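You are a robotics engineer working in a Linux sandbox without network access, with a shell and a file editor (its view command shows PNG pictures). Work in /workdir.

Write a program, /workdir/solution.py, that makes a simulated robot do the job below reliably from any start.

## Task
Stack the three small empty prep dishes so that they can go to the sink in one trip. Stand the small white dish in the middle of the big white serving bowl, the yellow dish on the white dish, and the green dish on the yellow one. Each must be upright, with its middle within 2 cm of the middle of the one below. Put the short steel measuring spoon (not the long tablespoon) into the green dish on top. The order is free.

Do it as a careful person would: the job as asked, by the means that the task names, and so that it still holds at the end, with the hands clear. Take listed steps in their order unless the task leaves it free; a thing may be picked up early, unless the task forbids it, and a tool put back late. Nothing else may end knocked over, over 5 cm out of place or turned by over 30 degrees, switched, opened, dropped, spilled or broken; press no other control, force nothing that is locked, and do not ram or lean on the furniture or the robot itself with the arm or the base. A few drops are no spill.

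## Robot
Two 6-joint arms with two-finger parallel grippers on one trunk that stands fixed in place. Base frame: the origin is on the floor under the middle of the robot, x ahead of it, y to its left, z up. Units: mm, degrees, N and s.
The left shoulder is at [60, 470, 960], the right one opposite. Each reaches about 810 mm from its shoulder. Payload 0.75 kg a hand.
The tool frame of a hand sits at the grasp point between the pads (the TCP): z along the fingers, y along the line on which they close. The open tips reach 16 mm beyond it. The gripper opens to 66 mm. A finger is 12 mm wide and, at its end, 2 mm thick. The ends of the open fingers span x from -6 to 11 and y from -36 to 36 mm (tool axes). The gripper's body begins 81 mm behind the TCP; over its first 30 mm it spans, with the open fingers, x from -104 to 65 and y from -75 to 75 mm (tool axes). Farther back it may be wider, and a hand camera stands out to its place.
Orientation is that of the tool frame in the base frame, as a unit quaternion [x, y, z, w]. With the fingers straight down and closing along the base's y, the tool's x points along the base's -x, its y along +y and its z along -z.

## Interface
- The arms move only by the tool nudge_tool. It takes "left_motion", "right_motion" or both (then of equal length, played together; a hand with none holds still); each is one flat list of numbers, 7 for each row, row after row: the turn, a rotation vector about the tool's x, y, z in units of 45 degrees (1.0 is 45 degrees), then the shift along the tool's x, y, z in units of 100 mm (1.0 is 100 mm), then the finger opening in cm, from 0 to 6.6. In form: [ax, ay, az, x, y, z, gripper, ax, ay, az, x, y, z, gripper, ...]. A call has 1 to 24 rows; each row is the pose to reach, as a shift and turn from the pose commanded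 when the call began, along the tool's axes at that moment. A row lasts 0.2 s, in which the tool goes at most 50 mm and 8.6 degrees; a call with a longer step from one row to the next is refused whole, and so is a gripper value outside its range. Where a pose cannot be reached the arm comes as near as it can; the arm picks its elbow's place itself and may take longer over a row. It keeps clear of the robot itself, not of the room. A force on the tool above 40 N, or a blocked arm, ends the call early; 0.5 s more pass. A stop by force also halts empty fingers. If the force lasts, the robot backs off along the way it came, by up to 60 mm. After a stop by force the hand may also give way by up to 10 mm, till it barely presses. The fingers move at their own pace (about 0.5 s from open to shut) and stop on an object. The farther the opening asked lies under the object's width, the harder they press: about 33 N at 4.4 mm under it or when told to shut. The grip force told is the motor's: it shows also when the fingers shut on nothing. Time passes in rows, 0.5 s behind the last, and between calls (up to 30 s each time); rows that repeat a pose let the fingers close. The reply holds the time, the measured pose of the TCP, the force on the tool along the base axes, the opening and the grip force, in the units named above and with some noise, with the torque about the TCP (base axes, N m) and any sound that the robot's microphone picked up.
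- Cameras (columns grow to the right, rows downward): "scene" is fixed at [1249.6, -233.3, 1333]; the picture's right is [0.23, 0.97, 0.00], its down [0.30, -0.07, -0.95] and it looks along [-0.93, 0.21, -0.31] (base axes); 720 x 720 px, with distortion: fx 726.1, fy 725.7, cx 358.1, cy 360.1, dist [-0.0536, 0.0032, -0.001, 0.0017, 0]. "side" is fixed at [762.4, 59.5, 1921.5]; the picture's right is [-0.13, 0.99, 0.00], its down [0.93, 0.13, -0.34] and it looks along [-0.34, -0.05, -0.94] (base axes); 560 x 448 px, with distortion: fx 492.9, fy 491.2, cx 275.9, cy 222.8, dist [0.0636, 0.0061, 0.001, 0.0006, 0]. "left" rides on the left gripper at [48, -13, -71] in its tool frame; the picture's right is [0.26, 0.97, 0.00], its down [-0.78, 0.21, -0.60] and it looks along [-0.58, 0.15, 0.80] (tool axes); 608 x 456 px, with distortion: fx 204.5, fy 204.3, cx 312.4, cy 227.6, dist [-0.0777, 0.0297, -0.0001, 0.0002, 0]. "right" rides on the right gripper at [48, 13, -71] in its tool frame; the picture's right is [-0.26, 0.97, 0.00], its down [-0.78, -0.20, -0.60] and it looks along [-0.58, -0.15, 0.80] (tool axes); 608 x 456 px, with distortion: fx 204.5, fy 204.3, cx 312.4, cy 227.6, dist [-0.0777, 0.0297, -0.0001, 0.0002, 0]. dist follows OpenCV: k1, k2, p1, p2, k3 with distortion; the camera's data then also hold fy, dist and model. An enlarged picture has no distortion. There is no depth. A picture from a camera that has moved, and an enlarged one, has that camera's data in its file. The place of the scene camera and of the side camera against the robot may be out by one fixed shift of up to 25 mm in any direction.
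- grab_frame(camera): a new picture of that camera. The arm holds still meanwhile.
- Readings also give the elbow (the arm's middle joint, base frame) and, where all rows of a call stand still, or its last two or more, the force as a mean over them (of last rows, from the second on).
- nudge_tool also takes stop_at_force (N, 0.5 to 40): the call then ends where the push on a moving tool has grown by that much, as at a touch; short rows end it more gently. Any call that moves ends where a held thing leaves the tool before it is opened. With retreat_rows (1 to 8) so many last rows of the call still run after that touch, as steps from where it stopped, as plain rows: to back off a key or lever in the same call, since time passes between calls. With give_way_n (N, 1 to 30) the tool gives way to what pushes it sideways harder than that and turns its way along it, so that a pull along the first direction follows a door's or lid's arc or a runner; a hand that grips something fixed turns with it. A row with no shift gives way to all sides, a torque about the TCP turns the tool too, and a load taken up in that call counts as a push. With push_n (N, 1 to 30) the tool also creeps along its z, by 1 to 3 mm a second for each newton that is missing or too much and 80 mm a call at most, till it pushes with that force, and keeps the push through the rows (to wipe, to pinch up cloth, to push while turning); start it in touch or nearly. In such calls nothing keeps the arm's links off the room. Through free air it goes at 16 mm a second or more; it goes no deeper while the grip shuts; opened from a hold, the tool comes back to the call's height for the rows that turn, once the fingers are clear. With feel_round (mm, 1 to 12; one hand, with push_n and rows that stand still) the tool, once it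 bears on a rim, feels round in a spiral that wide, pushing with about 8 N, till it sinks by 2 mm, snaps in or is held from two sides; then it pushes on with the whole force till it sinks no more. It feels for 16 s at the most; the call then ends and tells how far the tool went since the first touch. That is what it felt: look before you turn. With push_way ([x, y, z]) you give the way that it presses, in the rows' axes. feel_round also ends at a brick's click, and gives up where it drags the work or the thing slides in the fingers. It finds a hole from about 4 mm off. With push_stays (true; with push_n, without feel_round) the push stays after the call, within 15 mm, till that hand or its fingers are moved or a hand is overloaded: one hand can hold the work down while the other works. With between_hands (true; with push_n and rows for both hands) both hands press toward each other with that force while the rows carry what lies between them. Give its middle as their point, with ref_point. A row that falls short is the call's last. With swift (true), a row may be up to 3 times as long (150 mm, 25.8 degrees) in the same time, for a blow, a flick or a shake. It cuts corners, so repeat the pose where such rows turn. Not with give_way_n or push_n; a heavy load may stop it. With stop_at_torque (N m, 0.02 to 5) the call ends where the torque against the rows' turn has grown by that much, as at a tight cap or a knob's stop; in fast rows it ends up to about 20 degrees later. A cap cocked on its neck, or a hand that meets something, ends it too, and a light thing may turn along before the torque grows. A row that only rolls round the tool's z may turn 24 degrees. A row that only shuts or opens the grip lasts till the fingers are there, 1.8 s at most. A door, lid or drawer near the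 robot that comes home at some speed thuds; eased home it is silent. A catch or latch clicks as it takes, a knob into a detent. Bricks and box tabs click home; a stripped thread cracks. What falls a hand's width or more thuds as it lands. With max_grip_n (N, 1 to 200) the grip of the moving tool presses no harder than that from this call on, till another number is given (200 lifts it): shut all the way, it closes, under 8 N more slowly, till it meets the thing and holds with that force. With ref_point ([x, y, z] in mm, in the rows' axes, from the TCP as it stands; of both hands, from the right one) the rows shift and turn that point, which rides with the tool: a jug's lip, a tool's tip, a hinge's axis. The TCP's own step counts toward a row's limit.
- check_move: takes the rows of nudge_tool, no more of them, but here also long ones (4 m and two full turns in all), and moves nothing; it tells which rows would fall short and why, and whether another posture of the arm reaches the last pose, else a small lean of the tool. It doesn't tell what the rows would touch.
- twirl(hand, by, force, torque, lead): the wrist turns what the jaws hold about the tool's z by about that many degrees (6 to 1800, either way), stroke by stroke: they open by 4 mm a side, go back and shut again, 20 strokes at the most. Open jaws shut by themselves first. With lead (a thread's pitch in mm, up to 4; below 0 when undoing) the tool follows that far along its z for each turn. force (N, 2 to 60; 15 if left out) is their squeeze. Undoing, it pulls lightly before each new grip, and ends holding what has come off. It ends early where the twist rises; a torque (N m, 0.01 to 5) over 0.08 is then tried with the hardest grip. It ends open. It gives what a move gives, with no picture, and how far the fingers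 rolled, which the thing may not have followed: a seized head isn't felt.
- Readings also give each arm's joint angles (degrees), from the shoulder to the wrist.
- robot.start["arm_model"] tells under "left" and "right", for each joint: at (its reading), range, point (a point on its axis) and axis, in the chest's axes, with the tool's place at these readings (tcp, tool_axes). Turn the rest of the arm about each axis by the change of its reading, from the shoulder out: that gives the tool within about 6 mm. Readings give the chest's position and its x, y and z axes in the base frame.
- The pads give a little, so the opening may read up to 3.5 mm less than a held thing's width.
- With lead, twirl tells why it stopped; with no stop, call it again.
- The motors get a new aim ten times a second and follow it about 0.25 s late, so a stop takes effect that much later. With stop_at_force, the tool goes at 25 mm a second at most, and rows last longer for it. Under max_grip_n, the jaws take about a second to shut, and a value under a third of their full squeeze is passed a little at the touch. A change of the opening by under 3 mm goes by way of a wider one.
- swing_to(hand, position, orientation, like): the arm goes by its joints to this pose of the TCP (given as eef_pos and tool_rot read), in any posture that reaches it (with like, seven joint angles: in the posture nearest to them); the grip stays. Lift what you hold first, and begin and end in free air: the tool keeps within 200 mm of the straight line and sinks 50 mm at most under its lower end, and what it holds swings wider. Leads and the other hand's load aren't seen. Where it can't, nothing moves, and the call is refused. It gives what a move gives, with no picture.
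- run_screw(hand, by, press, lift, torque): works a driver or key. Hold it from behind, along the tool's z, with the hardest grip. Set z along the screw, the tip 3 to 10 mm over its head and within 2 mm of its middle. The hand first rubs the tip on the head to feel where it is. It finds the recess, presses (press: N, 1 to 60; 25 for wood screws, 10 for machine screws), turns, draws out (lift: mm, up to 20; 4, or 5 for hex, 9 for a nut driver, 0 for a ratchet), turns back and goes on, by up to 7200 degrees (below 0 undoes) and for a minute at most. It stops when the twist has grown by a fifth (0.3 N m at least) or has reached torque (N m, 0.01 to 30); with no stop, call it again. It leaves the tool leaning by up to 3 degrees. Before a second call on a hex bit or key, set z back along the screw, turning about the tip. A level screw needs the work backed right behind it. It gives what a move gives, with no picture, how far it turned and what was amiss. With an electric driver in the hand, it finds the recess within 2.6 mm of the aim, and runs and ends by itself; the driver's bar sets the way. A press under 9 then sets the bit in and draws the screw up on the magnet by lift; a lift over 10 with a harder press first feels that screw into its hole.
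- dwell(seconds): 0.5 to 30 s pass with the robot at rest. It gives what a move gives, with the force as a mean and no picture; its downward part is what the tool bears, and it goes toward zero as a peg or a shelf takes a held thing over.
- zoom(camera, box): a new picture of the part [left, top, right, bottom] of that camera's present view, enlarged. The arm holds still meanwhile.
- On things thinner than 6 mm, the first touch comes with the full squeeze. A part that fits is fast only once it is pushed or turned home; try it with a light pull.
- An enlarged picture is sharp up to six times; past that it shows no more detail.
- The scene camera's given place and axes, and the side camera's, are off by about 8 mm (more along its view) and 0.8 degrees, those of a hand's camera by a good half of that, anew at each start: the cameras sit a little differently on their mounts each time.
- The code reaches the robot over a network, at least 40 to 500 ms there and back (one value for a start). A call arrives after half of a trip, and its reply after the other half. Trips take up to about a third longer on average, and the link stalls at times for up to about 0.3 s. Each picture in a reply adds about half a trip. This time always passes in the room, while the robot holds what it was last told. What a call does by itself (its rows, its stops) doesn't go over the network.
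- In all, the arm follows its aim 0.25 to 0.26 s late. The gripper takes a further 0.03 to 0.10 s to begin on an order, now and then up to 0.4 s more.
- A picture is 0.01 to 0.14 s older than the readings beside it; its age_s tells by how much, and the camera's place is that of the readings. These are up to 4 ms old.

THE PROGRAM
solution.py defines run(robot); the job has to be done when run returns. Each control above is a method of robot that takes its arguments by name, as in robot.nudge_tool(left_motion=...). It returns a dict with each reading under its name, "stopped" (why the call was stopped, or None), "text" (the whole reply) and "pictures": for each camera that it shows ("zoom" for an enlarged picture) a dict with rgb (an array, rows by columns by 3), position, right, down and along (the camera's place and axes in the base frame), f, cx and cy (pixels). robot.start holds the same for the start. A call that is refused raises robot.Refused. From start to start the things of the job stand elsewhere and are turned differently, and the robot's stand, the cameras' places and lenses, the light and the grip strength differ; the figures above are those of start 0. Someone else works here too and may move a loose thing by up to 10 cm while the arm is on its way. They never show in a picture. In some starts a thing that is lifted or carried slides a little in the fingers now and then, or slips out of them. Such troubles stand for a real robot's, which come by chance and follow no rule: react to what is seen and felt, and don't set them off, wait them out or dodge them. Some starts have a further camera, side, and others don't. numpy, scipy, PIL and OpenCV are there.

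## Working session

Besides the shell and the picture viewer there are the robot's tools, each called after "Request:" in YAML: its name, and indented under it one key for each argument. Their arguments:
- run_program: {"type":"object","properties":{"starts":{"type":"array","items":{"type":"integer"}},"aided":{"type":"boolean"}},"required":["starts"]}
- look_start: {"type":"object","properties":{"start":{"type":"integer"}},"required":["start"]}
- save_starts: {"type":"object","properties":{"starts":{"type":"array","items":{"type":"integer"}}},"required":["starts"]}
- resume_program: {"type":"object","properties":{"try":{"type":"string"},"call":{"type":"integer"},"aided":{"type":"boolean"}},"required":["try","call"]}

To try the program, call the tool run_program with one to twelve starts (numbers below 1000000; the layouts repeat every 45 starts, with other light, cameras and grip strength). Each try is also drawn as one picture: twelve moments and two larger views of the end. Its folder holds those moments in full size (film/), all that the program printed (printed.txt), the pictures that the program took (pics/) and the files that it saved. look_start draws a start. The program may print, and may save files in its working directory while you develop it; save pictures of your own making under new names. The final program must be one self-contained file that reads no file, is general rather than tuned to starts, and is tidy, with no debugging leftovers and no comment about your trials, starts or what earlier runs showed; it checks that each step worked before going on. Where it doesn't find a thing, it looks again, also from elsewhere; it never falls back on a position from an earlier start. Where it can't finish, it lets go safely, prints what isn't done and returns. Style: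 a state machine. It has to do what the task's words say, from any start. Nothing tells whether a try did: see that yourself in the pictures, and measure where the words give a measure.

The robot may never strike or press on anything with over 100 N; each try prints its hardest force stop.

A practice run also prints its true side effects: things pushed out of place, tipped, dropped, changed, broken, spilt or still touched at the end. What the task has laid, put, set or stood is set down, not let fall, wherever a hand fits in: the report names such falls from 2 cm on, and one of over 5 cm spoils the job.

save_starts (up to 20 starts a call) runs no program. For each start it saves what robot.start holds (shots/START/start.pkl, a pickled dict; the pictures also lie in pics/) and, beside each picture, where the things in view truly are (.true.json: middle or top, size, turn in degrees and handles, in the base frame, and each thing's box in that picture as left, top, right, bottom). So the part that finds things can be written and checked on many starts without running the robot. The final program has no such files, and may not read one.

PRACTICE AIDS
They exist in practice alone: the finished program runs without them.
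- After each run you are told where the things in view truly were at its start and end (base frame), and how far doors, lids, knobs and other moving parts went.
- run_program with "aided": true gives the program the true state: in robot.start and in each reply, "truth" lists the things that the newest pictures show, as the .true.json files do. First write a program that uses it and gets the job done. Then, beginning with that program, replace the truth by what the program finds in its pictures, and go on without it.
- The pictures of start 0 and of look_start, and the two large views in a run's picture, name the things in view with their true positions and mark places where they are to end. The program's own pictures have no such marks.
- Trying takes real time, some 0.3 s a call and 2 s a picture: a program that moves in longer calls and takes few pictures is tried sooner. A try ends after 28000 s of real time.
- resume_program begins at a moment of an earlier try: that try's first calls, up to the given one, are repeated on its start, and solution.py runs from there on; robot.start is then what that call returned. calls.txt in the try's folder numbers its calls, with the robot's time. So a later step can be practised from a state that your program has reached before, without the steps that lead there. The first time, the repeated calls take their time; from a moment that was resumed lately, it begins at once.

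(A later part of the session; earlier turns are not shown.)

```bash
cd /workdir && cat src/a_geometry.py src/b_arm.py
```

```text
"""Stack the white, yellow and green dish in the serving bowl and put the measuring spoon on top.

Lengths are in mm and poses are 4 x 4 matrices in the base frame. The frame of a dish or of the bowl
sits in the middle of its rim with z up; that of the spoon sits under its middle, x toward its head.
"""
from contextlib import suppress
from copy import copy
from dataclasses import dataclass
from enum import Enum, auto
from functools import lru_cache
from itertools import cycle, islice, product

import cv2
import numpy as np
from scipy.spatial import cKDTree
from scipy.spatial.transform import Rotation

# ------------------------------------------------------------------------------------------ things

COUNTER = 910.0
DISHES = ("white", "yellow", "green")
ORDER = DISHES + ("spoon",)
SUPPORT = dict(zip(ORDER, ("bowl",) + DISHES))
DISH_HEIGHT, DISH_RADIUS, DISH_WALL, DISH_DEPTH = 46.0, 44.5, 42.0, 39.0
BOWL_HEIGHT, BOWL_RADIUS, BOWL_DEPTH = 100.0, 125.0, 92.0
RESTING_LEVEL = {"bowl": COUNTER + BOWL_HEIGHT, "spoon": COUNTER, **dict.fromkeys(DISHES, COUNTER + DISH_HEIGHT)}
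SEAT = {"bowl": DISH_HEIGHT - BOWL_DEPTH, **dict.fromkeys(DISHES, DISH_HEIGHT)}  # of a dish's rim over its support's
SPOON_HEAD, SPOON_HEAD_AXES = np.array([44.5, 0.0, 7.0]), np.array([18.0, 15.0, 6.0])  # middle and half axes
# The spoon's cross-sections are half ellipses: x, height of the top, half width, depth.
SPOON_SECTIONS = np.array([
    [-62, 1, 0.3, 1.5], [-60.5, 1.3, 2, 1.5], [-58, 2.5, 4.4, 1.5], [-48, 4.5, 5.5, 1.5], [-25, 11, 4, 1.5],
    [0, 17, 2.7, 1.5], [15, 14.5, 2.6, 1.5], [27, 8.7, 3.9, 1.5], [28.4, 9, 7.1, 2.4], [31, 9, 11, 3.9],
    [35, 9, 13.8, 5], [39.5, 9, 15.2, 5.7], [44.5, 9, 15.3, 6], [49.5, 9, 14.2, 5.8], [54, 9, 12.1, 5.2],
    [58, 9, 9.4, 4.2], [61, 9, 6.1, 2.8], [62.8, 9, 2.7, 1.2], [63.2, 9, 0.3, 0.3]])
# Radius and height of the middle of the wall.
BOWL_SECTION = np.array([[122.5, -3], [117.5, -25], [109.5, -45], [98, -62], [82, -77], [65, -89], [48, -95], [0, -95]])
DISH_SECTION = np.array([[42, -3], [40, -43], [0, -43]])

# ---------------------------------------------------------------------------------------- geometry

AHEAD, LEFT, UP = np.eye(3)
FLAT = np.array([1.0, 1.0, 0.0])


def norm(v):
    return np.linalg.norm(v, axis=-1)


def unit(v):
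    return v / np.maximum(norm(v), 1e-9)[..., None]


def shift(v):
    pose = np.tile(np.eye(4), np.shape(v)[:-1] + (1, 1))
    pose[..., :3, 3] = v
    return pose


def spin(vector):
    """The turn by a rotation vector in radians."""
    pose = shift(np.zeros(np.shape(vector)))
    pose[..., :3, :3] = Rotation.from_rotvec(vector).as_matrix()
    return pose


def turn(axis, degrees):
    return spin(np.multiply.outer(np.radians(degrees), axis))


def place(pose):
    return pose[..., :3, 3]


def apply(pose, points):
    return points @ np.swapaxes(pose[..., :3, :3], -1, -2) + pose[..., None, :3, 3]


def relative(base, pose):
    return np.linalg.inv(base) @ pose


def twist(start, end):
    """The shift and the rotation vector, in base axes, that lead from one pose to another."""
    return np.r_[place(end) - place(start), Rotation.from_matrix(end[:3, :3] @ start[:3, :3].T).as_rotvec()]


def moved(pose, step):
    """The pose shifted and turned about its own origin by a twist."""
    result = spin(step[..., 3:]) @ pose
    result[..., :3, 3] = place(pose) + step[..., :3]
    return result


def lean(pose):
    """Degrees by which a thing is off upright."""
    return np.degrees(np.arccos(np.clip(pose[2, 2], -1, 1)))


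def righting(pose):
    """The rotation vector that stands a thing upright."""
    return unit(np.cross(pose[:3, 2], UP)) * np.radians(lean(pose))


def apart(a, b):
    """Level distance of two poses."""
    return norm((place(a) - place(b)) * FLAT)


def along_handle(x):
    """Points on the middle line of the spoon's handle."""
    return np.stack([x, 0 * x, np.interp(x, *SPOON_SECTIONS.T[:2])], -1)


def bearing(v):
    return np.degrees(np.arctan2(v[..., 1], v[..., 0]))


# --------------------------------------------------------------------------------------------- arm

HANDS = ("left", "right")
SIDE = {"left": 1, "right": -1}
SHOULDER = {hand: np.array([60.0, 470.0 * SIDE[hand], 960.0]) for hand in HANDS}
UPPER_ARM, FOREARM, HAND_LENGTH = np.array([60.0, 0.0, 300.0]), 300.0, 199.7
FINGERTIP = np.array([3.5, 0.0, 16.0])
# From shoulder to wrist. Beyond TAUT, friction reads as a large force if shoulder and elbow turn against each other.
TAUT, STRETCH = 555.0, 594.0
JOINT_AXES = np.array([UP, LEFT, LEFT, UP, LEFT, UP])
JOINT_RANGE = np.radians([[-170, -98, 14, -168, 15, -172], [170, 67, 172, 168, 121, 172]])
WIDE_OPEN = 66.0


def wrist_for(hand, pose):
    return place(pose) - HAND_LENGTH * pose[..., :3, 2] - SHOULDER[hand]


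def joints_for(hand, pose):
    """Joint angles, elbow up, for one tool pose or many."""
    w = wrist_for(hand, pose)
    upper, kink = norm(UPPER_ARM), np.arctan2(UPPER_ARM[0], UPPER_ARM[2])
    bend = np.arccos(np.clip((norm(w) ** 2 - upper ** 2 - FOREARM ** 2) / (2 * upper * FOREARM), -1, 1))
    yaw = np.arctan2(w[..., 1], w[..., 0])
    pitch = np.arctan2(norm(w * FLAT), w[..., 2]) - np.arctan2(FOREARM * np.sin(bend), upper + FOREARM * np.cos(bend))
    m = turn(LEFT, -np.degrees(pitch + bend)) @ turn(UP, -np.degrees(yaw)) @ pose
    return np.stack([yaw, pitch - kink, bend + kink, np.arctan2(m[..., 1, 2], m[..., 0, 2]),
                     np.arccos(np.clip(m[..., 2, 2], -1, 1)), np.arctan2(m[..., 2, 1], -m[..., 2, 0])], -1)


def pose_for(hand, joints):
    """The tool pose at these joint angles, and its Jacobian."""
    pose, frames = shift(SHOULDER[hand]), []
    links = np.array([0 * UP, UPPER_ARM, FOREARM * UP, 0 * UP, 0 * UP, HAND_LENGTH * UP])
    for rotation, link in zip(spin(JOINT_AXES * joints[:, None]), shift(links)):
        frames.append(pose)
        pose = pose @ rotation @ link
    axes = np.array([frame[:3, :3] @ axis for frame, axis in zip(frames, JOINT_AXES)])
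    return pose, np.vstack([np.cross(axes, place(pose) - place(np.array(frames))).T, axes.T])


class Stopped(Exception):
    """The robot ended a move early."""


class Arm:
    """One arm, steered by its measured pose.

    Friction leaves each joint behind its command by some slack, to the side it came from. The command
    leads by that slack and by a steady offset; a Kalman filter learns both from where the moves end.
    The reading in turn is off the true pose by a twist, which is learnt from things that stand upright.
    """

    def __init__(self, robot, hand):
        self.robot, self.hand, self.shoulder = robot, hand, SHOULDER[hand]
        self.read(robot.start)
        self.command, self.jaws = self.reading, WIDE_OPEN
        slack = np.radians([0.12, 1.4, 0.55, 0.12, 0.25, 0.08])
        self.model = np.r_[np.zeros(6), slack]
        self.doubt = np.diag(np.r_[[6.0] * 3, [0.02] * 3, 0.3 * slack] ** 2)
        self.misreading, self.misgiving = np.zeros(6), np.diag([7, 0.05, 0.05]) ** 2

    def read(self, reply):
        self.reading = shift(np.array(reply[self.hand + "_eef_pos"], float))
        self.reading[:3, :3] = Rotation.from_quat(reply[self.hand + "_tool_rot"]).as_matrix()
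        self.opening = reply[self.hand + "_opening"]

    @property
    def pose(self):
        return moved(self.reading, self.misreading)

    def calibrate(self, seen, level):
        """Learn from a thing that is upright at this level; gives the change to all that the hand sees."""
        before = self.pose
        x, y, _ = place(seen.pose) - place(before)
        effect = np.array([[1, y, -x], [0, 1, 0], [0, 0, 1]])
        noise = 6 * seen.doubt[2:5, 2:5] + np.diag([2.5, 0.015, 0.015]) ** 2
        gain = self.misgiving @ effect.T @ np.linalg.inv(effect @ self.misgiving @ effect.T + noise)
        self.misreading[2:5] += gain @ np.r_[level - seen.pose[2, 3], righting(seen.pose)[:2]]
        self.misgiving -= gain @ effect @ self.misgiving
        return self.pose @ np.linalg.inv(before)

    # ---- reach

    def wrist(self, pose):
        return wrist_for(self.hand, moved(pose, -self.misreading))

    def joints(self, pose):
        return joints_for(self.hand, moved(pose, -self.misreading))

    def reaches(self, pose):
        """Whether the tool can come to within a few mm of this pose."""
        return norm(self.wrist(pose)) < STRETCH + 5

    def within_reach(self, pose, stretch=STRETCH):
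        """The pose, drawn level toward the shoulder till the arm is stretched no farther than this."""
        w = self.wrist(pose)
        excess = norm(w * FLAT) - np.sqrt(np.maximum(stretch ** 2 - w[..., 2] ** 2, 0))
        return shift(-unit(w * FLAT) * np.maximum(excess, 0)[..., None]) @ pose

    def raised(self, pose, height):
        """The pose lifted straight up; a taut arm lifts it in an arc round the shoulder."""
        return self.within_reach(shift(np.multiply.outer(height, UP)) @ pose, np.clip(norm(self.wrist(pose)), TAUT, STRETCH))

    # ---- steering

    def burden(self, pose):
        """How the slack of each joint grows with the arm's overhang."""
        return np.r_[1, max(norm((place(pose) - self.shoulder) * FLAT) / 600, 0.6), 1, 1, 1, 1]

    def send(self, poses):
        """Command these poses, one a row."""
        for first in range(0, len(poses), 24):
            rows = []
            for pose in poses[first:first + 24]:
                step = twist(np.eye(4), relative(self.command, pose))
                rows += [*np.degrees(step[3:]) / 45, *step[:3] / 100, self.jaws / 10]
            reply = self.robot.nudge_tool(**{self.hand + "_motion": [float(value) for value in rows]})
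            self.command = pose
            self.read(reply)
            if reply["stopped"] or "out of reach" in reply["text"]:
                self.command = self.reading
                self.doubt[:6, :6] += np.diag(np.r_[[8.0] * 3, [0.02] * 3] ** 2)
                raise Stopped(reply["stopped"] or "out of reach")

    def relax(self):
        """Command the pose that the arm has got to, so that it presses on nothing."""
        self.send([moved(self.command, twist(self.command, self.reading) * share) for share in np.linspace(0.2, 1, 5)])

    def follow(self, path, touching=False):
        """Lead the joints through these angles. A move that may end in touch teaches nothing."""
        start = last = joints_for(self.hand, self.reading)
        gap, jacobian = twist(self.reading, self.command), pose_for(self.hand, start)[1]
        slack = self.model[6:] * self.burden(self.reading)
        lead = np.clip(np.linalg.solve(jacobian, gap - self.model[:6]), -slack, slack)
        offset = twist(pose_for(self.hand, start + lead)[0], self.command)
        way, run, poses = np.zeros(6), np.zeros(6), [self.command]
        for joints in np.clip(path, *JOINT_RANGE):
            step = np.where(np.abs(joints - last) > np.radians(0.08), joints - last, 0)
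            pose, urge = pose_for(self.hand, joints)[0], np.sign(step)
            if norm(wrist_for(self.hand, pose)) > TAUT + 2 and not urge[1:3].all():
                urge[1:3] = urge[1:3].sum()
            run = np.where(urge * way < 0, 0, run) + np.abs(step)
            way, last = np.where(urge, urge, way), last + step
            lead = np.where(urge, way * self.model[6:] * self.burden(pose), lead)
            before = poses[-1]
            step = twist(before, moved(pose_for(self.hand, joints + lead)[0], offset))
            count = int(max(norm(step[:3]) / 45, np.degrees(norm(step[3:])) / 8)) + 1
            poses += [moved(before, step * (i + 1) / count) for i in range(count)]
        self.send(poses[1:] + poses[-1:])
        if not touching:
            went = joints_for(self.hand, self.reading) - start
            self.learn(way * ((run > np.radians(0.5)) | (way * went > np.radians(0.15))), np.abs(went[:5]).max())

    def learn(self, way, distance):
        """Update offset and slack; a joint with no clear way may stand anywhere in its slack."""
        jacobian = pose_for(self.hand, joints_for(self.hand, self.reading))[1] * self.burden(self.reading)
        slack = self.model[6:]
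        self.doubt += np.diag(np.r_[[0.5 + 12 * distance] * 3, [0.001 + 0.02 * distance] * 3,
                                    slack * (0.02 + 0.15 * distance)] ** 2)
        effect = np.hstack([np.eye(6), jacobian * way])
        noise = jacobian @ np.diag((slack * np.where(way, 0.12, 1.0)) ** 2) @ jacobian.T
        noise += np.diag(np.r_[[0.3] * 3, [0.001] * 3] ** 2)
        gain = self.doubt @ effect.T @ np.linalg.inv(effect @ self.doubt @ effect.T + noise)
        self.model += gain @ (twist(self.reading, self.command) - effect @ self.model)
        self.model[6:] = np.clip(self.model[6:], 0, np.radians(2.5))
        self.doubt -= gain @ effect @ self.doubt
        self.misgiving += min(distance, 0.5) * np.diag([4, 0.02, 0.02]) ** 2

    @staticmethod
    def paces(start, goal, pace):
        """The shares of the way that are done after each row, at so many mm a row."""
        step = twist(start, goal)
        return np.linspace(0, 1, int(max(norm(step[:3]), 5 * np.degrees(norm(step[3:]))) / pace) + 2)[1:]

    def straight(self, start, goal, pace):
        return [self.joints(moved(start, twist(start, goal) * share)) for share in self.paces(start, goal, pace)]

    def leg(self, start, goal, pace):
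        """Joint angles on a straight way; where the arm is taut, the one of shoulder and elbow that lifts goes first."""
        goal = self.within_reach(goal)
        if max(norm(self.wrist(start)), norm(self.wrist(goal))) < TAUT + 2:
            return self.straight(start, goal, pace)
        joints = self.joints(goal)
        joints[1:3] = np.minimum(joints, self.joints(start))[1:3]
        corner = shift(wrist_for(self.hand, pose_for(self.hand, joints)[0]) - self.wrist(goal)) @ goal
        return [self.joints(a) + (self.joints(b) - self.joints(a)) * share
                for a, b in ((start, corner), (corner, goal)) for share in self.paces(a, b, pace)]

    def line(self, *goals, pace=20.0, touching=False):
        self.follow(sum((self.leg(start, goal, pace) for start, goal in zip((self.pose,) + goals, goals)), []), touching)

    def settle(self, goal, tolerance=2.0, pace=12.0):
        for _ in range(3):
            if norm(place(goal) - place(self.pose)) > tolerance:
                self.line(goal, pace=pace)

    def descend(self, goal):
        """Come down to a goal; False if the hand lands on something before it."""
        self.line(goal, pace=10, touching=True)
        if self.pose[2, 3] > goal[2, 3] + 7:
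            self.relax()
            return False
        self.settle(goal, 2.5)
        return True

    def swing(self, goal):
        """Go by the joints, which never winds the wrist up, and never dip under the lower end."""
        first, last = self.within_reach(self.pose, TAUT), self.within_reach(goal, TAUT)
        start, end = self.joints(first), self.joints(last)
        count = int(np.degrees(np.abs(end - start) * [1.5, 1.5, 1, 1, 1, 0.7]).max() / 3.5) + 2
        floor, path = min(first[2, 3], last[2, 3]), []
        for share in (1 - np.cos(np.pi * np.arange(1, count + 1) / count)) / 2:
            joints = start + (end - start) * share
            pose = moved(pose_for(self.hand, joints)[0], self.misreading)
            if pose[2, 3] < floor - 2:
                joints = self.joints(self.raised(pose, floor - pose[2, 3]))
            path.append(joints)
        self.follow(self.leg(self.pose, first, 25.0) + path + self.leg(last, goal, 25.0))

    def grip(self, opening):
        self.jaws = opening
        self.send([self.command] * 4)
```

```bash
cd /workdir && cat src/f_job.py
```

```text
# --------------------------------------------------------------------------------------------- job

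# Places of the left hand, mirrored for the right: position, bearing and tilt.
LOOKOUTS = (([290, 290, 1250], -15, 15), ([380, 170, 1200], -35, 25), ([330, 430, 1250], 5, 20), ([250, 220, 1230], -40, 0))
SEARCH_ROUND = [(hand, lookout) for lookout in LOOKOUTS for hand in ("right", "left")]
PARKING = ([270, 440, 1240], 0, 10)
POOR_FIT, GOOD_FIT, SURE_FIT = 0.3, 0.45, 0.78
SPOON_FIT = (300, 550), (0.33, 0.45)  # by distance, the score from which an enlarged view shows the spoon
FAINT_SPOON, STEEL_GLINT = 0.25, 0.085
LOOKALIKES = {"white": ("yellow", "green")}  # they are white inside
MAX_PICKS, MAX_STEPS = 7, 160


class State(Enum):
    SURVEY = auto()
    INSPECT = auto()
    LOCATE = auto()
    PLAN = auto()
    PULL_BOWL = auto()
    APPROACH = auto()
    GRASP = auto()
    CARRY = auto()
    LOOK_ASIDE = auto()
    SET_DOWN = auto()
    RECOVER = auto()
    FINISH = auto()


def tool_pose(position, heading, tilt):
    return shift(np.array(position, float)) @ turn(UP, heading) @ turn(LEFT, 180 - tilt)


def around(pose, radius):
    return tuple((middle - radius, middle + radius) for middle in place(pose)[:2])


class Job:
    """The state machine. Each state is the method of its name and returns the next state."""

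    def __init__(self, robot):
        self.robot = robot
        self.arms = {hand: Arm(robot, hand) for hand in HANDS}
        self.arm = self.arms["right"]
        self.mounts, self.tints = {}, {}  # per camera: how far it sits off, how it shows the counter
        self.things, self.clutter = {}, Clutter()
        self.planner = Planner(self.arms, self.things, self.clutter)
        self.stack = {}  # for each thing that has been put in its place, its offset from the bowl
        self.name = None  # the thing in work
        self.origin = None  # where it was picked up
        self.grip = None  # the tool's pose in that thing's frame
        self.pinch = None  # the opening of the fingers when it was lifted
        self.stopover = None  # where it is to be set down on the counter, if it cannot go straight to the stack
        self.berth = None  # the pose in which it is to be let go, from its support's place
        self.pull = None  # the shift that is to bring the bowl nearer
        self.window = None  # a view past the held thing, and the tool's pose at that time
        self.searches = {name: cycle(SEARCH_ROUND) for name in RESTING_LEVEL}
        self.refuted = []  # poses that looked like the spoon only from afar
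        self.front = np.inf  # the least x at which a thing has been seen to stand on the counter
        self.misfits = 0  # how often the stack has not looked right from under the held thing
        self.holding = self.bowl_pulled = False
        self.picks = dict.fromkeys(ORDER, 0)

    def run(self):
        state = State.SURVEY
        for _ in range(MAX_STEPS):
            try:
                state = getattr(self, state.name.lower())()
            except (Stopped, self.robot.Refused) as trouble:
                print(f"{state.name}: {trouble}")
                self.holding &= "left the tool" not in str(trouble)
                state = State.RECOVER
            if state is State.FINISH:
                break
        self.finish()

    # ---- seeing

    def look(self, camera=None, box=None):
        """A new view; a hand's camera is set right by where it shows the fingertips."""
        camera = camera or self.arm.hand
        reply = self.robot.zoom(camera=camera, box=box) if box else self.robot.grab_frame(camera=camera)
        picture = reply["pictures"]["zoom" if box else camera]
        view = View(picture)
        if camera in HANDS:
            arm = self.arms[camera]
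            best = self.mounts.get(camera, Sighting(np.eye(4), 0, 0))
            if not box and arm.opening > WIDE_OPEN - 2 and best.quality < 0.9:
                tips = fingertips(view, arm.reading, arm.opening)
                if tips.quality > max(best.quality, 0.6):
                    best = self.mounts[camera] = Sighting(relative(tips.pose, arm.reading), tips.quality, tips.score)
            view = View(picture, arm.pose @ best.pose @ np.linalg.inv(arm.reading), arm)
            view.cover_fingers(arm.pose, arm.opening)
        if camera not in self.tints:
            self.tints[camera] = counter_colour(view)
        view.counter = self.tints[camera]
        return view

    def enlarge(self, view, point, radius):
        """A new, enlarged view of what lies within so many mm of a point."""
        return self.look(view.arm.hand, view.frame(point + ring(radius, 0, range(0, 360, 30))))

    def without(self, view, names=("bowl",) + DISHES):
        """The view without the parts that these things take up."""
        view = copy(view)
        view.depth = view.depth.copy()
        for name in self.things.keys() & set(names):
            view.cover(apply(self.things[name], 1.08 * shape_points(name)), wholly=True)
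        return view

    def sight(self, view, name):
        """Search a view for the bowl or a dish; a dish that has been handled may have fallen."""
        view = self.without(view, LOOKALIKES.get(name, ()))
        seen = search(view, name, RESTING_LEVEL[name], 10 if view.arm else 20)
        if self.picks.get(name) and not (seen and seen.quality > SURE_FIT):
            seen = max(filter(None, (seen, self.sight_fallen(view, name))), key=lambda seen: seen.score, default=None)
        return seen

    def sight_fallen(self, view, name):
        """Search for a dish that has tipped over or dropped into the bowl, where only its edges tell the white one."""
        if name == "white":
            seen, view = track(view, name, seat(name, self.things), 20), self.without(view, ["bowl"])
            if seen.score > 0.55:
                return seen
        return search_tipped(view, name, self.things["bowl"])

    def find(self, view, name):
        """Search a view for a thing on the counter and note its pose; what may be the spoon is seen enlarged."""
        if name != "spoon":
            seen = self.sight(view, name)
            return seen and self.note(view, name, seen)

        def credit(seen):
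            return seen.score - 0.1 * sum(apart(seen.pose, pose) < 50 for pose in self.refuted)

        guesses = sorted(SpoonFinder(self.without(view)).search(WORK_AREA), key=credit, reverse=True)
        guesses, tried = [seen.pose for seen in guesses if credit(seen) > FAINT_SPOON], []
        for guess in guesses + ([self.things[name]] if name in self.things else []):
            if len(tried) < 3 and all(apart(guess, pose) > 60 for pose in tried):
                tried.append(guess)
                finder = SpoonFinder(self.without(self.enlarge(view, place(guess), 125)))
                seen = max([finder.track(guess), *finder.search(around(guess, 130))], key=credit)
                if credit(seen) > np.interp(norm(place(seen.pose) - view.eye), *SPOON_FIT):
                    return self.note(view, name, seen)
        return None

    def measure(self, view, name, millimetres=10.0, degrees=4.0):
        """Measure a thing afresh near where it is known to be."""
        if name == "spoon":
            seen = SpoonFinder(view).track(self.things[name])
            return self.note(view, name, seen) if seen.score > FAINT_SPOON else None
        seen = track(view, name, self.things[name], millimetres, degrees)
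        return self.note(view, name, seen) if seen.quality > GOOD_FIT else None

    def refind(self, view, name, millimetres):
        """Measure a dish or the bowl where it was; unless it surely is there, search the whole view too."""
        seen = track(self.without(view, LOOKALIKES.get(name, ())), name, self.things[name], millimetres)
        if seen.quality < SURE_FIT:
            seen = max(filter(None, (seen, self.sight(view, name))), key=lambda seen: seen.quality)
        return self.note(view, name, seen) if seen.quality > GOOD_FIT else None

    def track_stack(self, view, millimetres, degrees):
        """Measure the top of the stack and the bowl as one; gives the bowl's pose."""
        support = SUPPORT[self.name]
        top = place(self.things[support])
        bowl = place(self.things["bowl"]) - top
        seen = track(view, support, shift(top), millimetres, degrees, None if support == "bowl" else bowl)
        seen.pose = shift(bowl) @ seen.pose
        return seen

    def measure_support(self, view, millimetres):
        """Measure the stack from close by; False if it is in view but does not fit."""
        seen = self.track_stack(view, millimetres, 1.5)
        if seen.quality > GOOD_FIT:
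            self.put("bowl", shift(place(seen.pose)))
        return seen.doubt is None or seen.quality > POOR_FIT

    def note(self, view, name, seen):
        """Take in a sighting. What stands on the counter is upright, and so tells how the arm misreads its pose."""
        if name != "spoon" and lean(seen.pose) < 10:
            if view.arm and (name == "bowl" or not self.in_bowl(seen.pose)) and abs(seen.pose[2, 3] - RESTING_LEVEL[name]) < 25:
                change = view.arm.calibrate(seen, RESTING_LEVEL[name])
                view.camera, seen.pose = change @ view.camera, change @ seen.pose
                self.front = min(self.front, seen.pose[0, 3])
            seen.pose = moved(seen.pose, np.r_[0, 0, 0, righting(seen.pose)])
        self.put(name, seen.pose)
        return seen

    def in_bowl(self, pose):
        return "bowl" in self.things and apart(pose, self.things["bowl"]) < 100

    def put(self, name, pose):
        self.things[name] = pose
        if name == "bowl":
            self.things.update({stacked: shift(place(pose) + offset) for stacked, offset in self.stack.items()})

    def forget(self, name):
        pose = self.things.pop(name)
        self.refuted += [pose] * (name == "spoon")

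    def seek(self, name):
        """Look for a thing from one place after another, going on from where the last search ended."""
        for hand, lookout in islice(self.searches[name], len(SEARCH_ROUND)):
            self.use(hand)
            self.go_to(lookout)
            if self.find(self.look(), name) or (name != "spoon" and self.find(self.look("scene"), name)):
                return True
        print(f"The {name} is not to be seen.")
        return False

    # ---- moving

    def headroom(self, tool):
        """How far the tool must rise from this pose to pass over everything, with what it holds."""
        points = [BODY[self.arm.hand], FINGERS]
        if self.holding:
            points.append(apply(np.linalg.inv(self.grip), shape_points(self.name)))
        if self.holding and self.spoon_turned():
            points.append(FINGERTIP - 90 * tool[2:3, :3])
        tops = [pose[2, 3] + 40 * (name == "spoon") for name, pose in self.things.items() if name != self.name or not self.holding]
        return max(tops + [COUNTER + BOWL_HEIGHT]) + 20 - apply(tool, np.vstack(points))[:, 2].min()

    def above(self, tool, at_least=0.0):
        return self.arm.raised(tool, max(self.headroom(tool), at_least))

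    def rise(self):
        height = self.headroom(self.arm.pose)
        if height > 3:
            self.arm.line(*self.arm.raised(self.arm.pose, np.linspace(0, height + 3, 5)[1:]))

    def travel(self, goal, jaws=None):
        self.rise()
        self.arm.jaws = self.arm.jaws if jaws is None else jaws
        self.arm.swing(goal)

    def go_to(self, station):
        (x, y, z), heading, tilt = station
        side = SIDE[self.arm.hand]
        self.travel(self.arm.within_reach(tool_pose([x, y * side, z], heading * side, tilt)), WIDE_OPEN)

    def go_to_vantage(self, pose, height, aside=0.0):
        """Point the open fingers at a thing from so high above it, as steeply as the arm can."""
        for tilt in range(15, 61, 3):
            tool = tool_pose(place(pose), bearing(place(pose) - self.arm.shoulder) + aside, tilt)
            tool = tool @ shift(-UP * height / np.cos(np.radians(tilt)))
            if norm(self.arm.wrist(tool)) < STRETCH - 25:
                break
        self.travel(self.above(tool), WIDE_OPEN)

    def outlooks(self, over):
        """Poses near this one, the best first, from which the held thing does not hide the bowl."""
        view, tool = self.window
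        steps = np.mgrid[-160:161:40, -160:161:40, 0:61:60].reshape(3, -1).T
        turned = shift(place(over) + steps)[:, None] @ turn(UP, [0, -25, 25]) @ shift(-place(over)) @ over
        poses = self.arm.within_reach(turned.reshape(-1, 4, 4), TAUT)
        rim = apply(self.things["bowl"], ring(BOWL_RADIUS, 0, range(0, 360, 10)))
        shown = view.sees(apply(tool @ np.linalg.inv(poses), rim)).mean(1)
        detour = norm(place(poses) - place(over)) / 500 + norm(poses[:, :3, 1] - over[:3, 1]) / 5
        return poses[np.argsort(detour - np.minimum(shown, 0.65) + posture_cost(self.arm, poses) / 10)]

    def use(self, hand):
        """Work with this hand from now on, the other one out of its way."""
        if hand != self.arm.hand:
            self.go_to(PARKING)
            self.arm = self.arms[hand]

    def hand_for(self, pose):
        """The nearer hand, or the one at work if it is not much farther."""
        return min(HANDS, key=lambda hand: norm(place(pose) - SHOULDER[hand]) - 90 * (hand == self.arm.hand))

    def touch_counter(self, tool):
        """Lower the fingertips step by step till the counter holds them back, and take back the step that presses."""
        arm = self.arm
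        arm.line(arm.raised(tool, 24.0), arm.raised(tool, 8.0), pace=8)
        while (height := arm.pose[2, 3] - tool[2, 3]) > -9:
            before = arm.command
            arm.line(shift(-5 * UP) @ arm.pose, pace=2.5, touching=True)
            if arm.pose[2, 3] - tool[2, 3] > height - 2:
                arm.send([before] * 2)
                break

    def grips_something(self):
        """Whether a wall is between the fingers; the spoon's handle may be too thin to tell."""
        return self.name == "spoon" or 1.8 < self.arm.opening < 16

    def spoon_turned(self):
        """Whether the spoon has rolled over in the fingers, after which its head may hang anywhere."""
        return self.name == "spoon" and abs(self.arm.opening - self.pinch) > 2.5

    def let_go(self):
        """Open and withdraw: from a dish upward, from the spoon backward, lest a finger under it lift it."""
        self.holding = False
        self.arm.grip(APPROACH_OPENING if self.name != "spoon" else 22.0)
        pose = self.arm.pose
        self.arm.line(pose @ shift(-30 * UP) if self.name == "spoon" else self.arm.raised(pose, 30.0), pace=10)
        self.rise()

    # ---- planning

    def goals(self):
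        """The poses in which the thing in work may be let go next."""
        if self.stopover is not None:
            return landings(self.name, self.stopover)
        return berths(self.name, self.things)
< truncated lines 304-336 >
...ame, self.things[self.name], self.goals())

    def plan_stopover(self):
        """A free spot on the counter that one grip reaches and another goes on from."""
        name, best, goals = self.name, (UNFIT, None, None, None), self.goals()
        spots = self.clutter.free_spots(80 if name == "spoon" else 60) * FLAT + RESTING_LEVEL[name] * UP
        others = [(pose, 200 if other == "bowl" else 125) for other, pose in self.things.items() if other != name]
        spots = spots[np.all([spots[:, 0] > self.front] + [norm((spots - place(pose)) * FLAT) > room for pose, room in others], 0)]
        for _ in range(16):
            if not len(spots):
                break
            spot = spots[np.max([norm(spots - SHOULDER[hand]) for hand in HANDS], 0).argmin()]
            spots = spots[norm(spots - spot) > 60]
            for heading in range(0, 360, 60) if name == "spoon" else [0]:
                resting = shift(spot) @ turn(UP, heading)
                onward = self.planner.transfer(name, resting, goals)[0]
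                if onward < best[0]:
                    cost, *plan = self.planner.transfer(name, self.things[name], stances(name, resting))
                    if onward + cost < best[0]:
                        best, self.stopover = (onward + cost, *plan), resting
        return best

    # ---- states

    def survey(self):
        """Look over the counter with each hand, and with the fixed camera for what they miss."""
        best = {}
        for hand in ("right", "left"):
            self.use(hand)
            self.go_to(LOOKOUTS[0])
            view = self.look()
            for name in ("bowl",) + DISHES:
                seen = self.find(view, name)
                if seen and seen.score > best.get(name, (0, None))[0]:
                    best[name] = seen.score, seen.pose
            if "spoon" not in self.things:
                self.find(view, "spoon")
            self.clutter.add(self.without(view))
        self.things.update({name: pose for name, (_, pose) in best.items()})
        missing = [name for name in ("bowl",) + DISHES if name not in best]
        view = missing and self.look("scene")
        for name in missing:
            self.find(view, name)
        return State.INSPECT

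    def inspect(self):
        """Look into the bowl, check what was put there last, and choose what is next."""
        if "bowl" not in self.things and not self.seek("bowl"):
            return State.FINISH
        self.use(self.hand_for(self.things["bowl"]))
        for aside in (0, 30, -30):
            self.go_to_vantage(self.things["bowl"], 190, aside)
            view = self.look()
            if not self.refind(view, "bowl", 15):
                del self.things["bowl"]
                return State.INSPECT
            self.clutter.add(self.without(view))
            if self.confirm_top(view):
                self.name = next((name for name in ORDER if name not in self.stack), None)
                if self.name in DISHES and self.picks[self.name]:
                    self.find(view, self.name)
                return State.LOCATE if self.name else State.FINISH
        del self.things[self.stack.popitem()[0]]
        return State.INSPECT

    def confirm_top(self, view):
        """See whether the topmost thing of the stack is there; a dish that stands badly is struck off."""
        dishes = [name for name in self.stack if name != "spoon"]
        if not dishes:
            return True
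        name = dishes[-1]
        if not (self.measure(view, name, 8, 5) or self.find(view, name)):
            return False
        middle = place(self.things[name])
        off = middle - place(self.things[SUPPORT[name]]) - SEAT[SUPPORT[name]] * UP
        # Distance is what a picture tells least well, and the height of the seat is known.
        slide = (view.eye - middle) * off[2] / (middle[2] - view.eye[2])
        if abs(off[2]) > 14 or lean(self.things[name]) > 9 or norm(off + slide) > 16.5:
            self.stack.pop("spoon", None)
            del self.stack[name]
            return True
        self.stack[name] = middle + slide - place(self.things["bowl"])
        self.put("bowl", self.things["bowl"])
        if name == "green" and self.picks["spoon"] and glint(self.enlarge(view, middle, 90), self.things[name]) > STEEL_GLINT:
            self.stack["spoon"] = self.stack[name]
            return True
        return "spoon" not in self.stack

    def locate(self):
        """Take a close look at the thing to be fetched."""
        name = self.name
        if name not in self.things and not self.seek(name):
            return State.FINISH
        self.use(self.hand_for(self.things[name]))
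        for aside in (0, 35):
            self.go_to_vantage(self.things[name], 170, aside)
            view = self.look()
            found = self.find(view, name) if name == "spoon" else self.refind(view, name, 15)
            self.clutter.add(self.without(view))
            if found:
                return State.PLAN
        self.forget(name)
        return State.LOCATE

    def plan(self):
        """Draw the bowl nearer if need be; else choose hand and grip, straight to the stack or by a stopover.

        A dish that is taken from the bowl rather makes a stopover, so that the one under it is seen again.
        """
        self.stopover = None
        if not self.bowl_pulled:
            _, hand, self.grip, pick = self.plan_pull()
            if hand:
                self.use(hand)
                self.things["bowl"] = pick @ np.linalg.inv(self.grip)
                return State.PULL_BOWL
        ways = [self.plan_direct, self.plan_stopover]
        for way in reversed(ways) if self.stack and self.in_bowl(self.things[self.name]) else ways:
            _, hand, self.grip, pick = way()
            if hand:
                self.use(hand)
                self.things[self.name] = pick @ np.linalg.inv(self.grip)
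                return State.APPROACH
        print(f"No way is free to bring the {self.name} to its place.")
        self.picks[self.name] += 2
        del self.things[self.name]
        return State.INSPECT if self.picks[self.name] < MAX_PICKS else State.FINISH

    def pull_bowl(self):
        """Pinch the bowl's rim and slide it a little toward the robot, measuring it after each tug."""
        arm, planned = self.arm, self.things["bowl"]
        self.travel(self.above(planned @ self.grip, 60), 40.0)
        for height in (HOVER, 0.0):
            if not self.measure(self.look(), "bowl", 10, 2) or apart(planned, self.things["bowl"]) > 25:
                return State.INSPECT
            arm.settle(arm.raised(self.things["bowl"] @ self.grip, height))
        self.measure(self.look(), "bowl", 6, 2)
        goal = place(self.things["bowl"]) + self.pull
        arm.grip(0.0)
        if arm.opening > 1.8:
            self.bowl_pulled = True
            for _ in range(4):
                self.measure(self.look(), "bowl", 8, 2)
                start, rest = arm.pose, (goal - place(self.things["bowl"])) * FLAT
                if norm(rest) < 3:
                    break
                arm.follow(arm.straight(start, shift(rest) @ start, 4.0), touching=True)
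                self.put("bowl", shift((place(arm.pose) - place(start)) * FLAT) @ self.things["bowl"])
        self.let_go()
        return State.INSPECT

    def approach(self):
        """Come down on the thing, measuring it anew on the way, till the fingers straddle it."""
        arm, name = self.arm, self.name
        planned = self.things[name]
        self.travel(self.above(backed_off(arm, planned @ self.grip, planned[:3, 2], HOVER)), APPROACH_OPENING)
        for height in (HOVER + 35, HOVER) if name == "spoon" else (HOVER + 35, HOVER, 0.0):
            overlook = shift(AHEAD * 24 * (name == "spoon"))
            tool = self.things[name] @ overlook @ self.grip
            if height:
                arm.settle(backed_off(arm, tool, self.things[name][:3, 2], height), 4.0)
            elif not arm.descend(tool):
                self.planner.shunned.append(place(tool))
                return State.LOCATE
            before = self.things[name]
            if not self.measure(self.look(), name, 8) and height <= HOVER:
                return State.LOCATE
            if apart(planned, self.things[name]) > 25 or (height == 0 and apart(before, self.things[name]) > 9):
                return State.LOCATE
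        if name == "spoon":
            self.touch_counter(self.things[name] @ self.grip)
        return State.GRASP

    def grasp(self):
        """Shut the fingers, lift, and check that the thing came along."""
        name, arm = self.name, self.arm
        self.picks[name] += 1
        if self.picks[name] > MAX_PICKS:
            print(f"The {name} cannot be held.")
            return State.FINISH
        self.origin = self.things[name]
        arm.grip(0.0)
        self.holding, self.pinch = self.grips_something(), arm.opening
        if self.holding:
            way_out = shift(clear_of_bowl(name, self.origin, self.things["bowl"]))
            arm.line(*way_out @ arm.raised(arm.pose, np.array([6.0, 25.0])), pace=7)
            if name == "spoon" and arm.opening < 4 and not self.spoon_turned():
                self.holding = self.see_spoon_on_edge()
        if self.holding and self.feel_and_see(self.look()):
            return State.CARRY
        self.let_go()
        return State.LOCATE

    def see_spoon_on_edge(self):
        """Nearly shut fingers have either missed the spoon or turned it on edge, which swings its head aside."""
        self.arm.line(self.arm.raised(self.arm.pose, 40.0), pace=10)
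        finder = SpoonFinder(self.look())
        if finder.track(self.origin).score > FAINT_SPOON + 0.05:
            return False
        self.grip = relative(finder.on_edge(self.arm.pose @ np.linalg.inv(self.grip)), self.arm.pose)
        return True

    def feel_and_see(self, view):
        """Check that the thing is still held, and measure how."""
        if not self.grips_something():
            return False
        if self.name != "spoon":
            seen = track_held(view, self.name, self.arm.pose @ np.linalg.inv(self.grip), self.arm.pose)
            if seen.quality > GOOD_FIT:
                self.grip = relative(seen.pose, self.arm.pose)
        self.things[self.name] = self.arm.pose @ np.linalg.inv(self.grip)
        for part in shape_parts(self.name):
            view.cover(apply(self.things[self.name], part))
        self.window = view, self.arm.pose
        return True

    def carry(self):
        """Bring the thing over its place and see whether the stack is still there."""
        tool = self.choose_berth()
        if self.stopover is not None:
            self.travel(self.above(tool, HOVER))
            return State.SET_DOWN
        self.travel(self.arm.within_reach(self.above(tool, 70), TAUT))
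        view = self.look()
        if not self.feel_and_see(view):
            return State.RECOVER
        seen = self.track_stack(view, 12, 4)
        if seen.quality < GOOD_FIT or seen.score < 0.35:
            return State.LOOK_ASIDE
        self.note(view, "bowl", seen)
        return State.SET_DOWN

    def look_aside(self):
        """Look for the bowl past the held thing; if it is not to be seen, the thing goes back where it was."""
        before, outlooks = self.things["bowl"], self.outlooks(self.arm.pose)
        for _ in range(3):
            self.travel(outlooks[0])
            outlooks = outlooks[norm(place(outlooks) - place(outlooks[0])) > 60]
            view = self.look()
            if not self.feel_and_see(view):
                return State.RECOVER
            if self.refind(view, "bowl", 12):
                return State.CARRY if apart(before, self.things["bowl"]) > 20 else State.SET_DOWN
        self.stopover = self.origin
        return State.CARRY

    def set_down(self):
        """Lower the thing onto its support in ever shorter steps, measuring both on the way, and let go."""
        arm, name = self.arm, self.name
        self.choose_berth()
        support = SUPPORT[name] if self.stopover is None else None

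        def goal(height):
            """The spoon's head comes straight down into a dish; on the counter it trails."""
            berth = shift(place(self.things[support])) @ self.berth if support else self.berth
            if name != "spoon":
                return arm.raised(berth @ self.grip, height)
            forward = unit(berth[:3, 0] * FLAT) * (-4 * (height > 20) if support else height / 2)
            return shift(forward + height * UP) @ berth @ self.grip

        def lower(height, **manner):
            """Never upward, for a shoulder that turns round ends far off."""
            arm.line(goal(min(height, arm.pose[2, 3] - goal(0.0)[2, 3] - 3)), **manner)

        self.travel(self.above(goal(0.0), 70.0 if name == "spoon" else 60.0))
        for doubt, height in ((8, 45.0 if name == "spoon" else 28.0), (3, 28.0 if name == "spoon" else 15.0)):
            view = self.look()
            if not self.feel_and_see(view):
                return State.RECOVER
            if support and not self.measure_support(view, doubt) and self.misfits < 2:
                self.misfits += 1
                self.stopover = self.origin if self.misfits == 2 else None
                return State.CARRY
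            if support and (self.spoon_turned() or not arm.reaches(goal(0.0))):
                return State.CARRY
            lower(height, pace=10)
        lower(7.0, pace=5)
        arm.line(goal(0.0 if name == "spoon" else -2.0), pace=3, touching=True)
        self.things[name] = goal(0.0) @ np.linalg.inv(self.grip)
        if support:
            self.stack[name], self.misfits = place(self.things[name]) - place(self.things["bowl"]), 0
        self.let_go()
        return State.INSPECT

    def recover(self):
        """After a stop or a lost hold: go on with what is still held, else let go and look again."""
        self.arm.relax()
        if self.holding and self.feel_and_see(self.look()):
            return State.CARRY
        self.let_go()
        for name, pose in self.things.items():
            if name not in self.stack:
                self.things[name] = shift(place(pose) * FLAT + RESTING_LEVEL[name] * UP) @ turn(UP, bearing(pose[:3, 0]))
        return State.INSPECT

    def finish(self):
        """Put down what is still held, take the hands away and tell how things stand."""
        with suppress(Stopped, self.robot.Refused):
            if self.holding:
                self.stopover = self.origin
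                self.carry()
                self.set_down()
        for _ in range(3):
            with suppress(Stopped, self.robot.Refused):
                self.go_to(PARKING)
                break
        missing = [name for name in ORDER if name not in self.stack]
        print("Not in place: " + ", ".join(missing) if missing else "The dishes are stacked and the spoon is in the green one.")


def run(robot):
    Job(robot).run()
```

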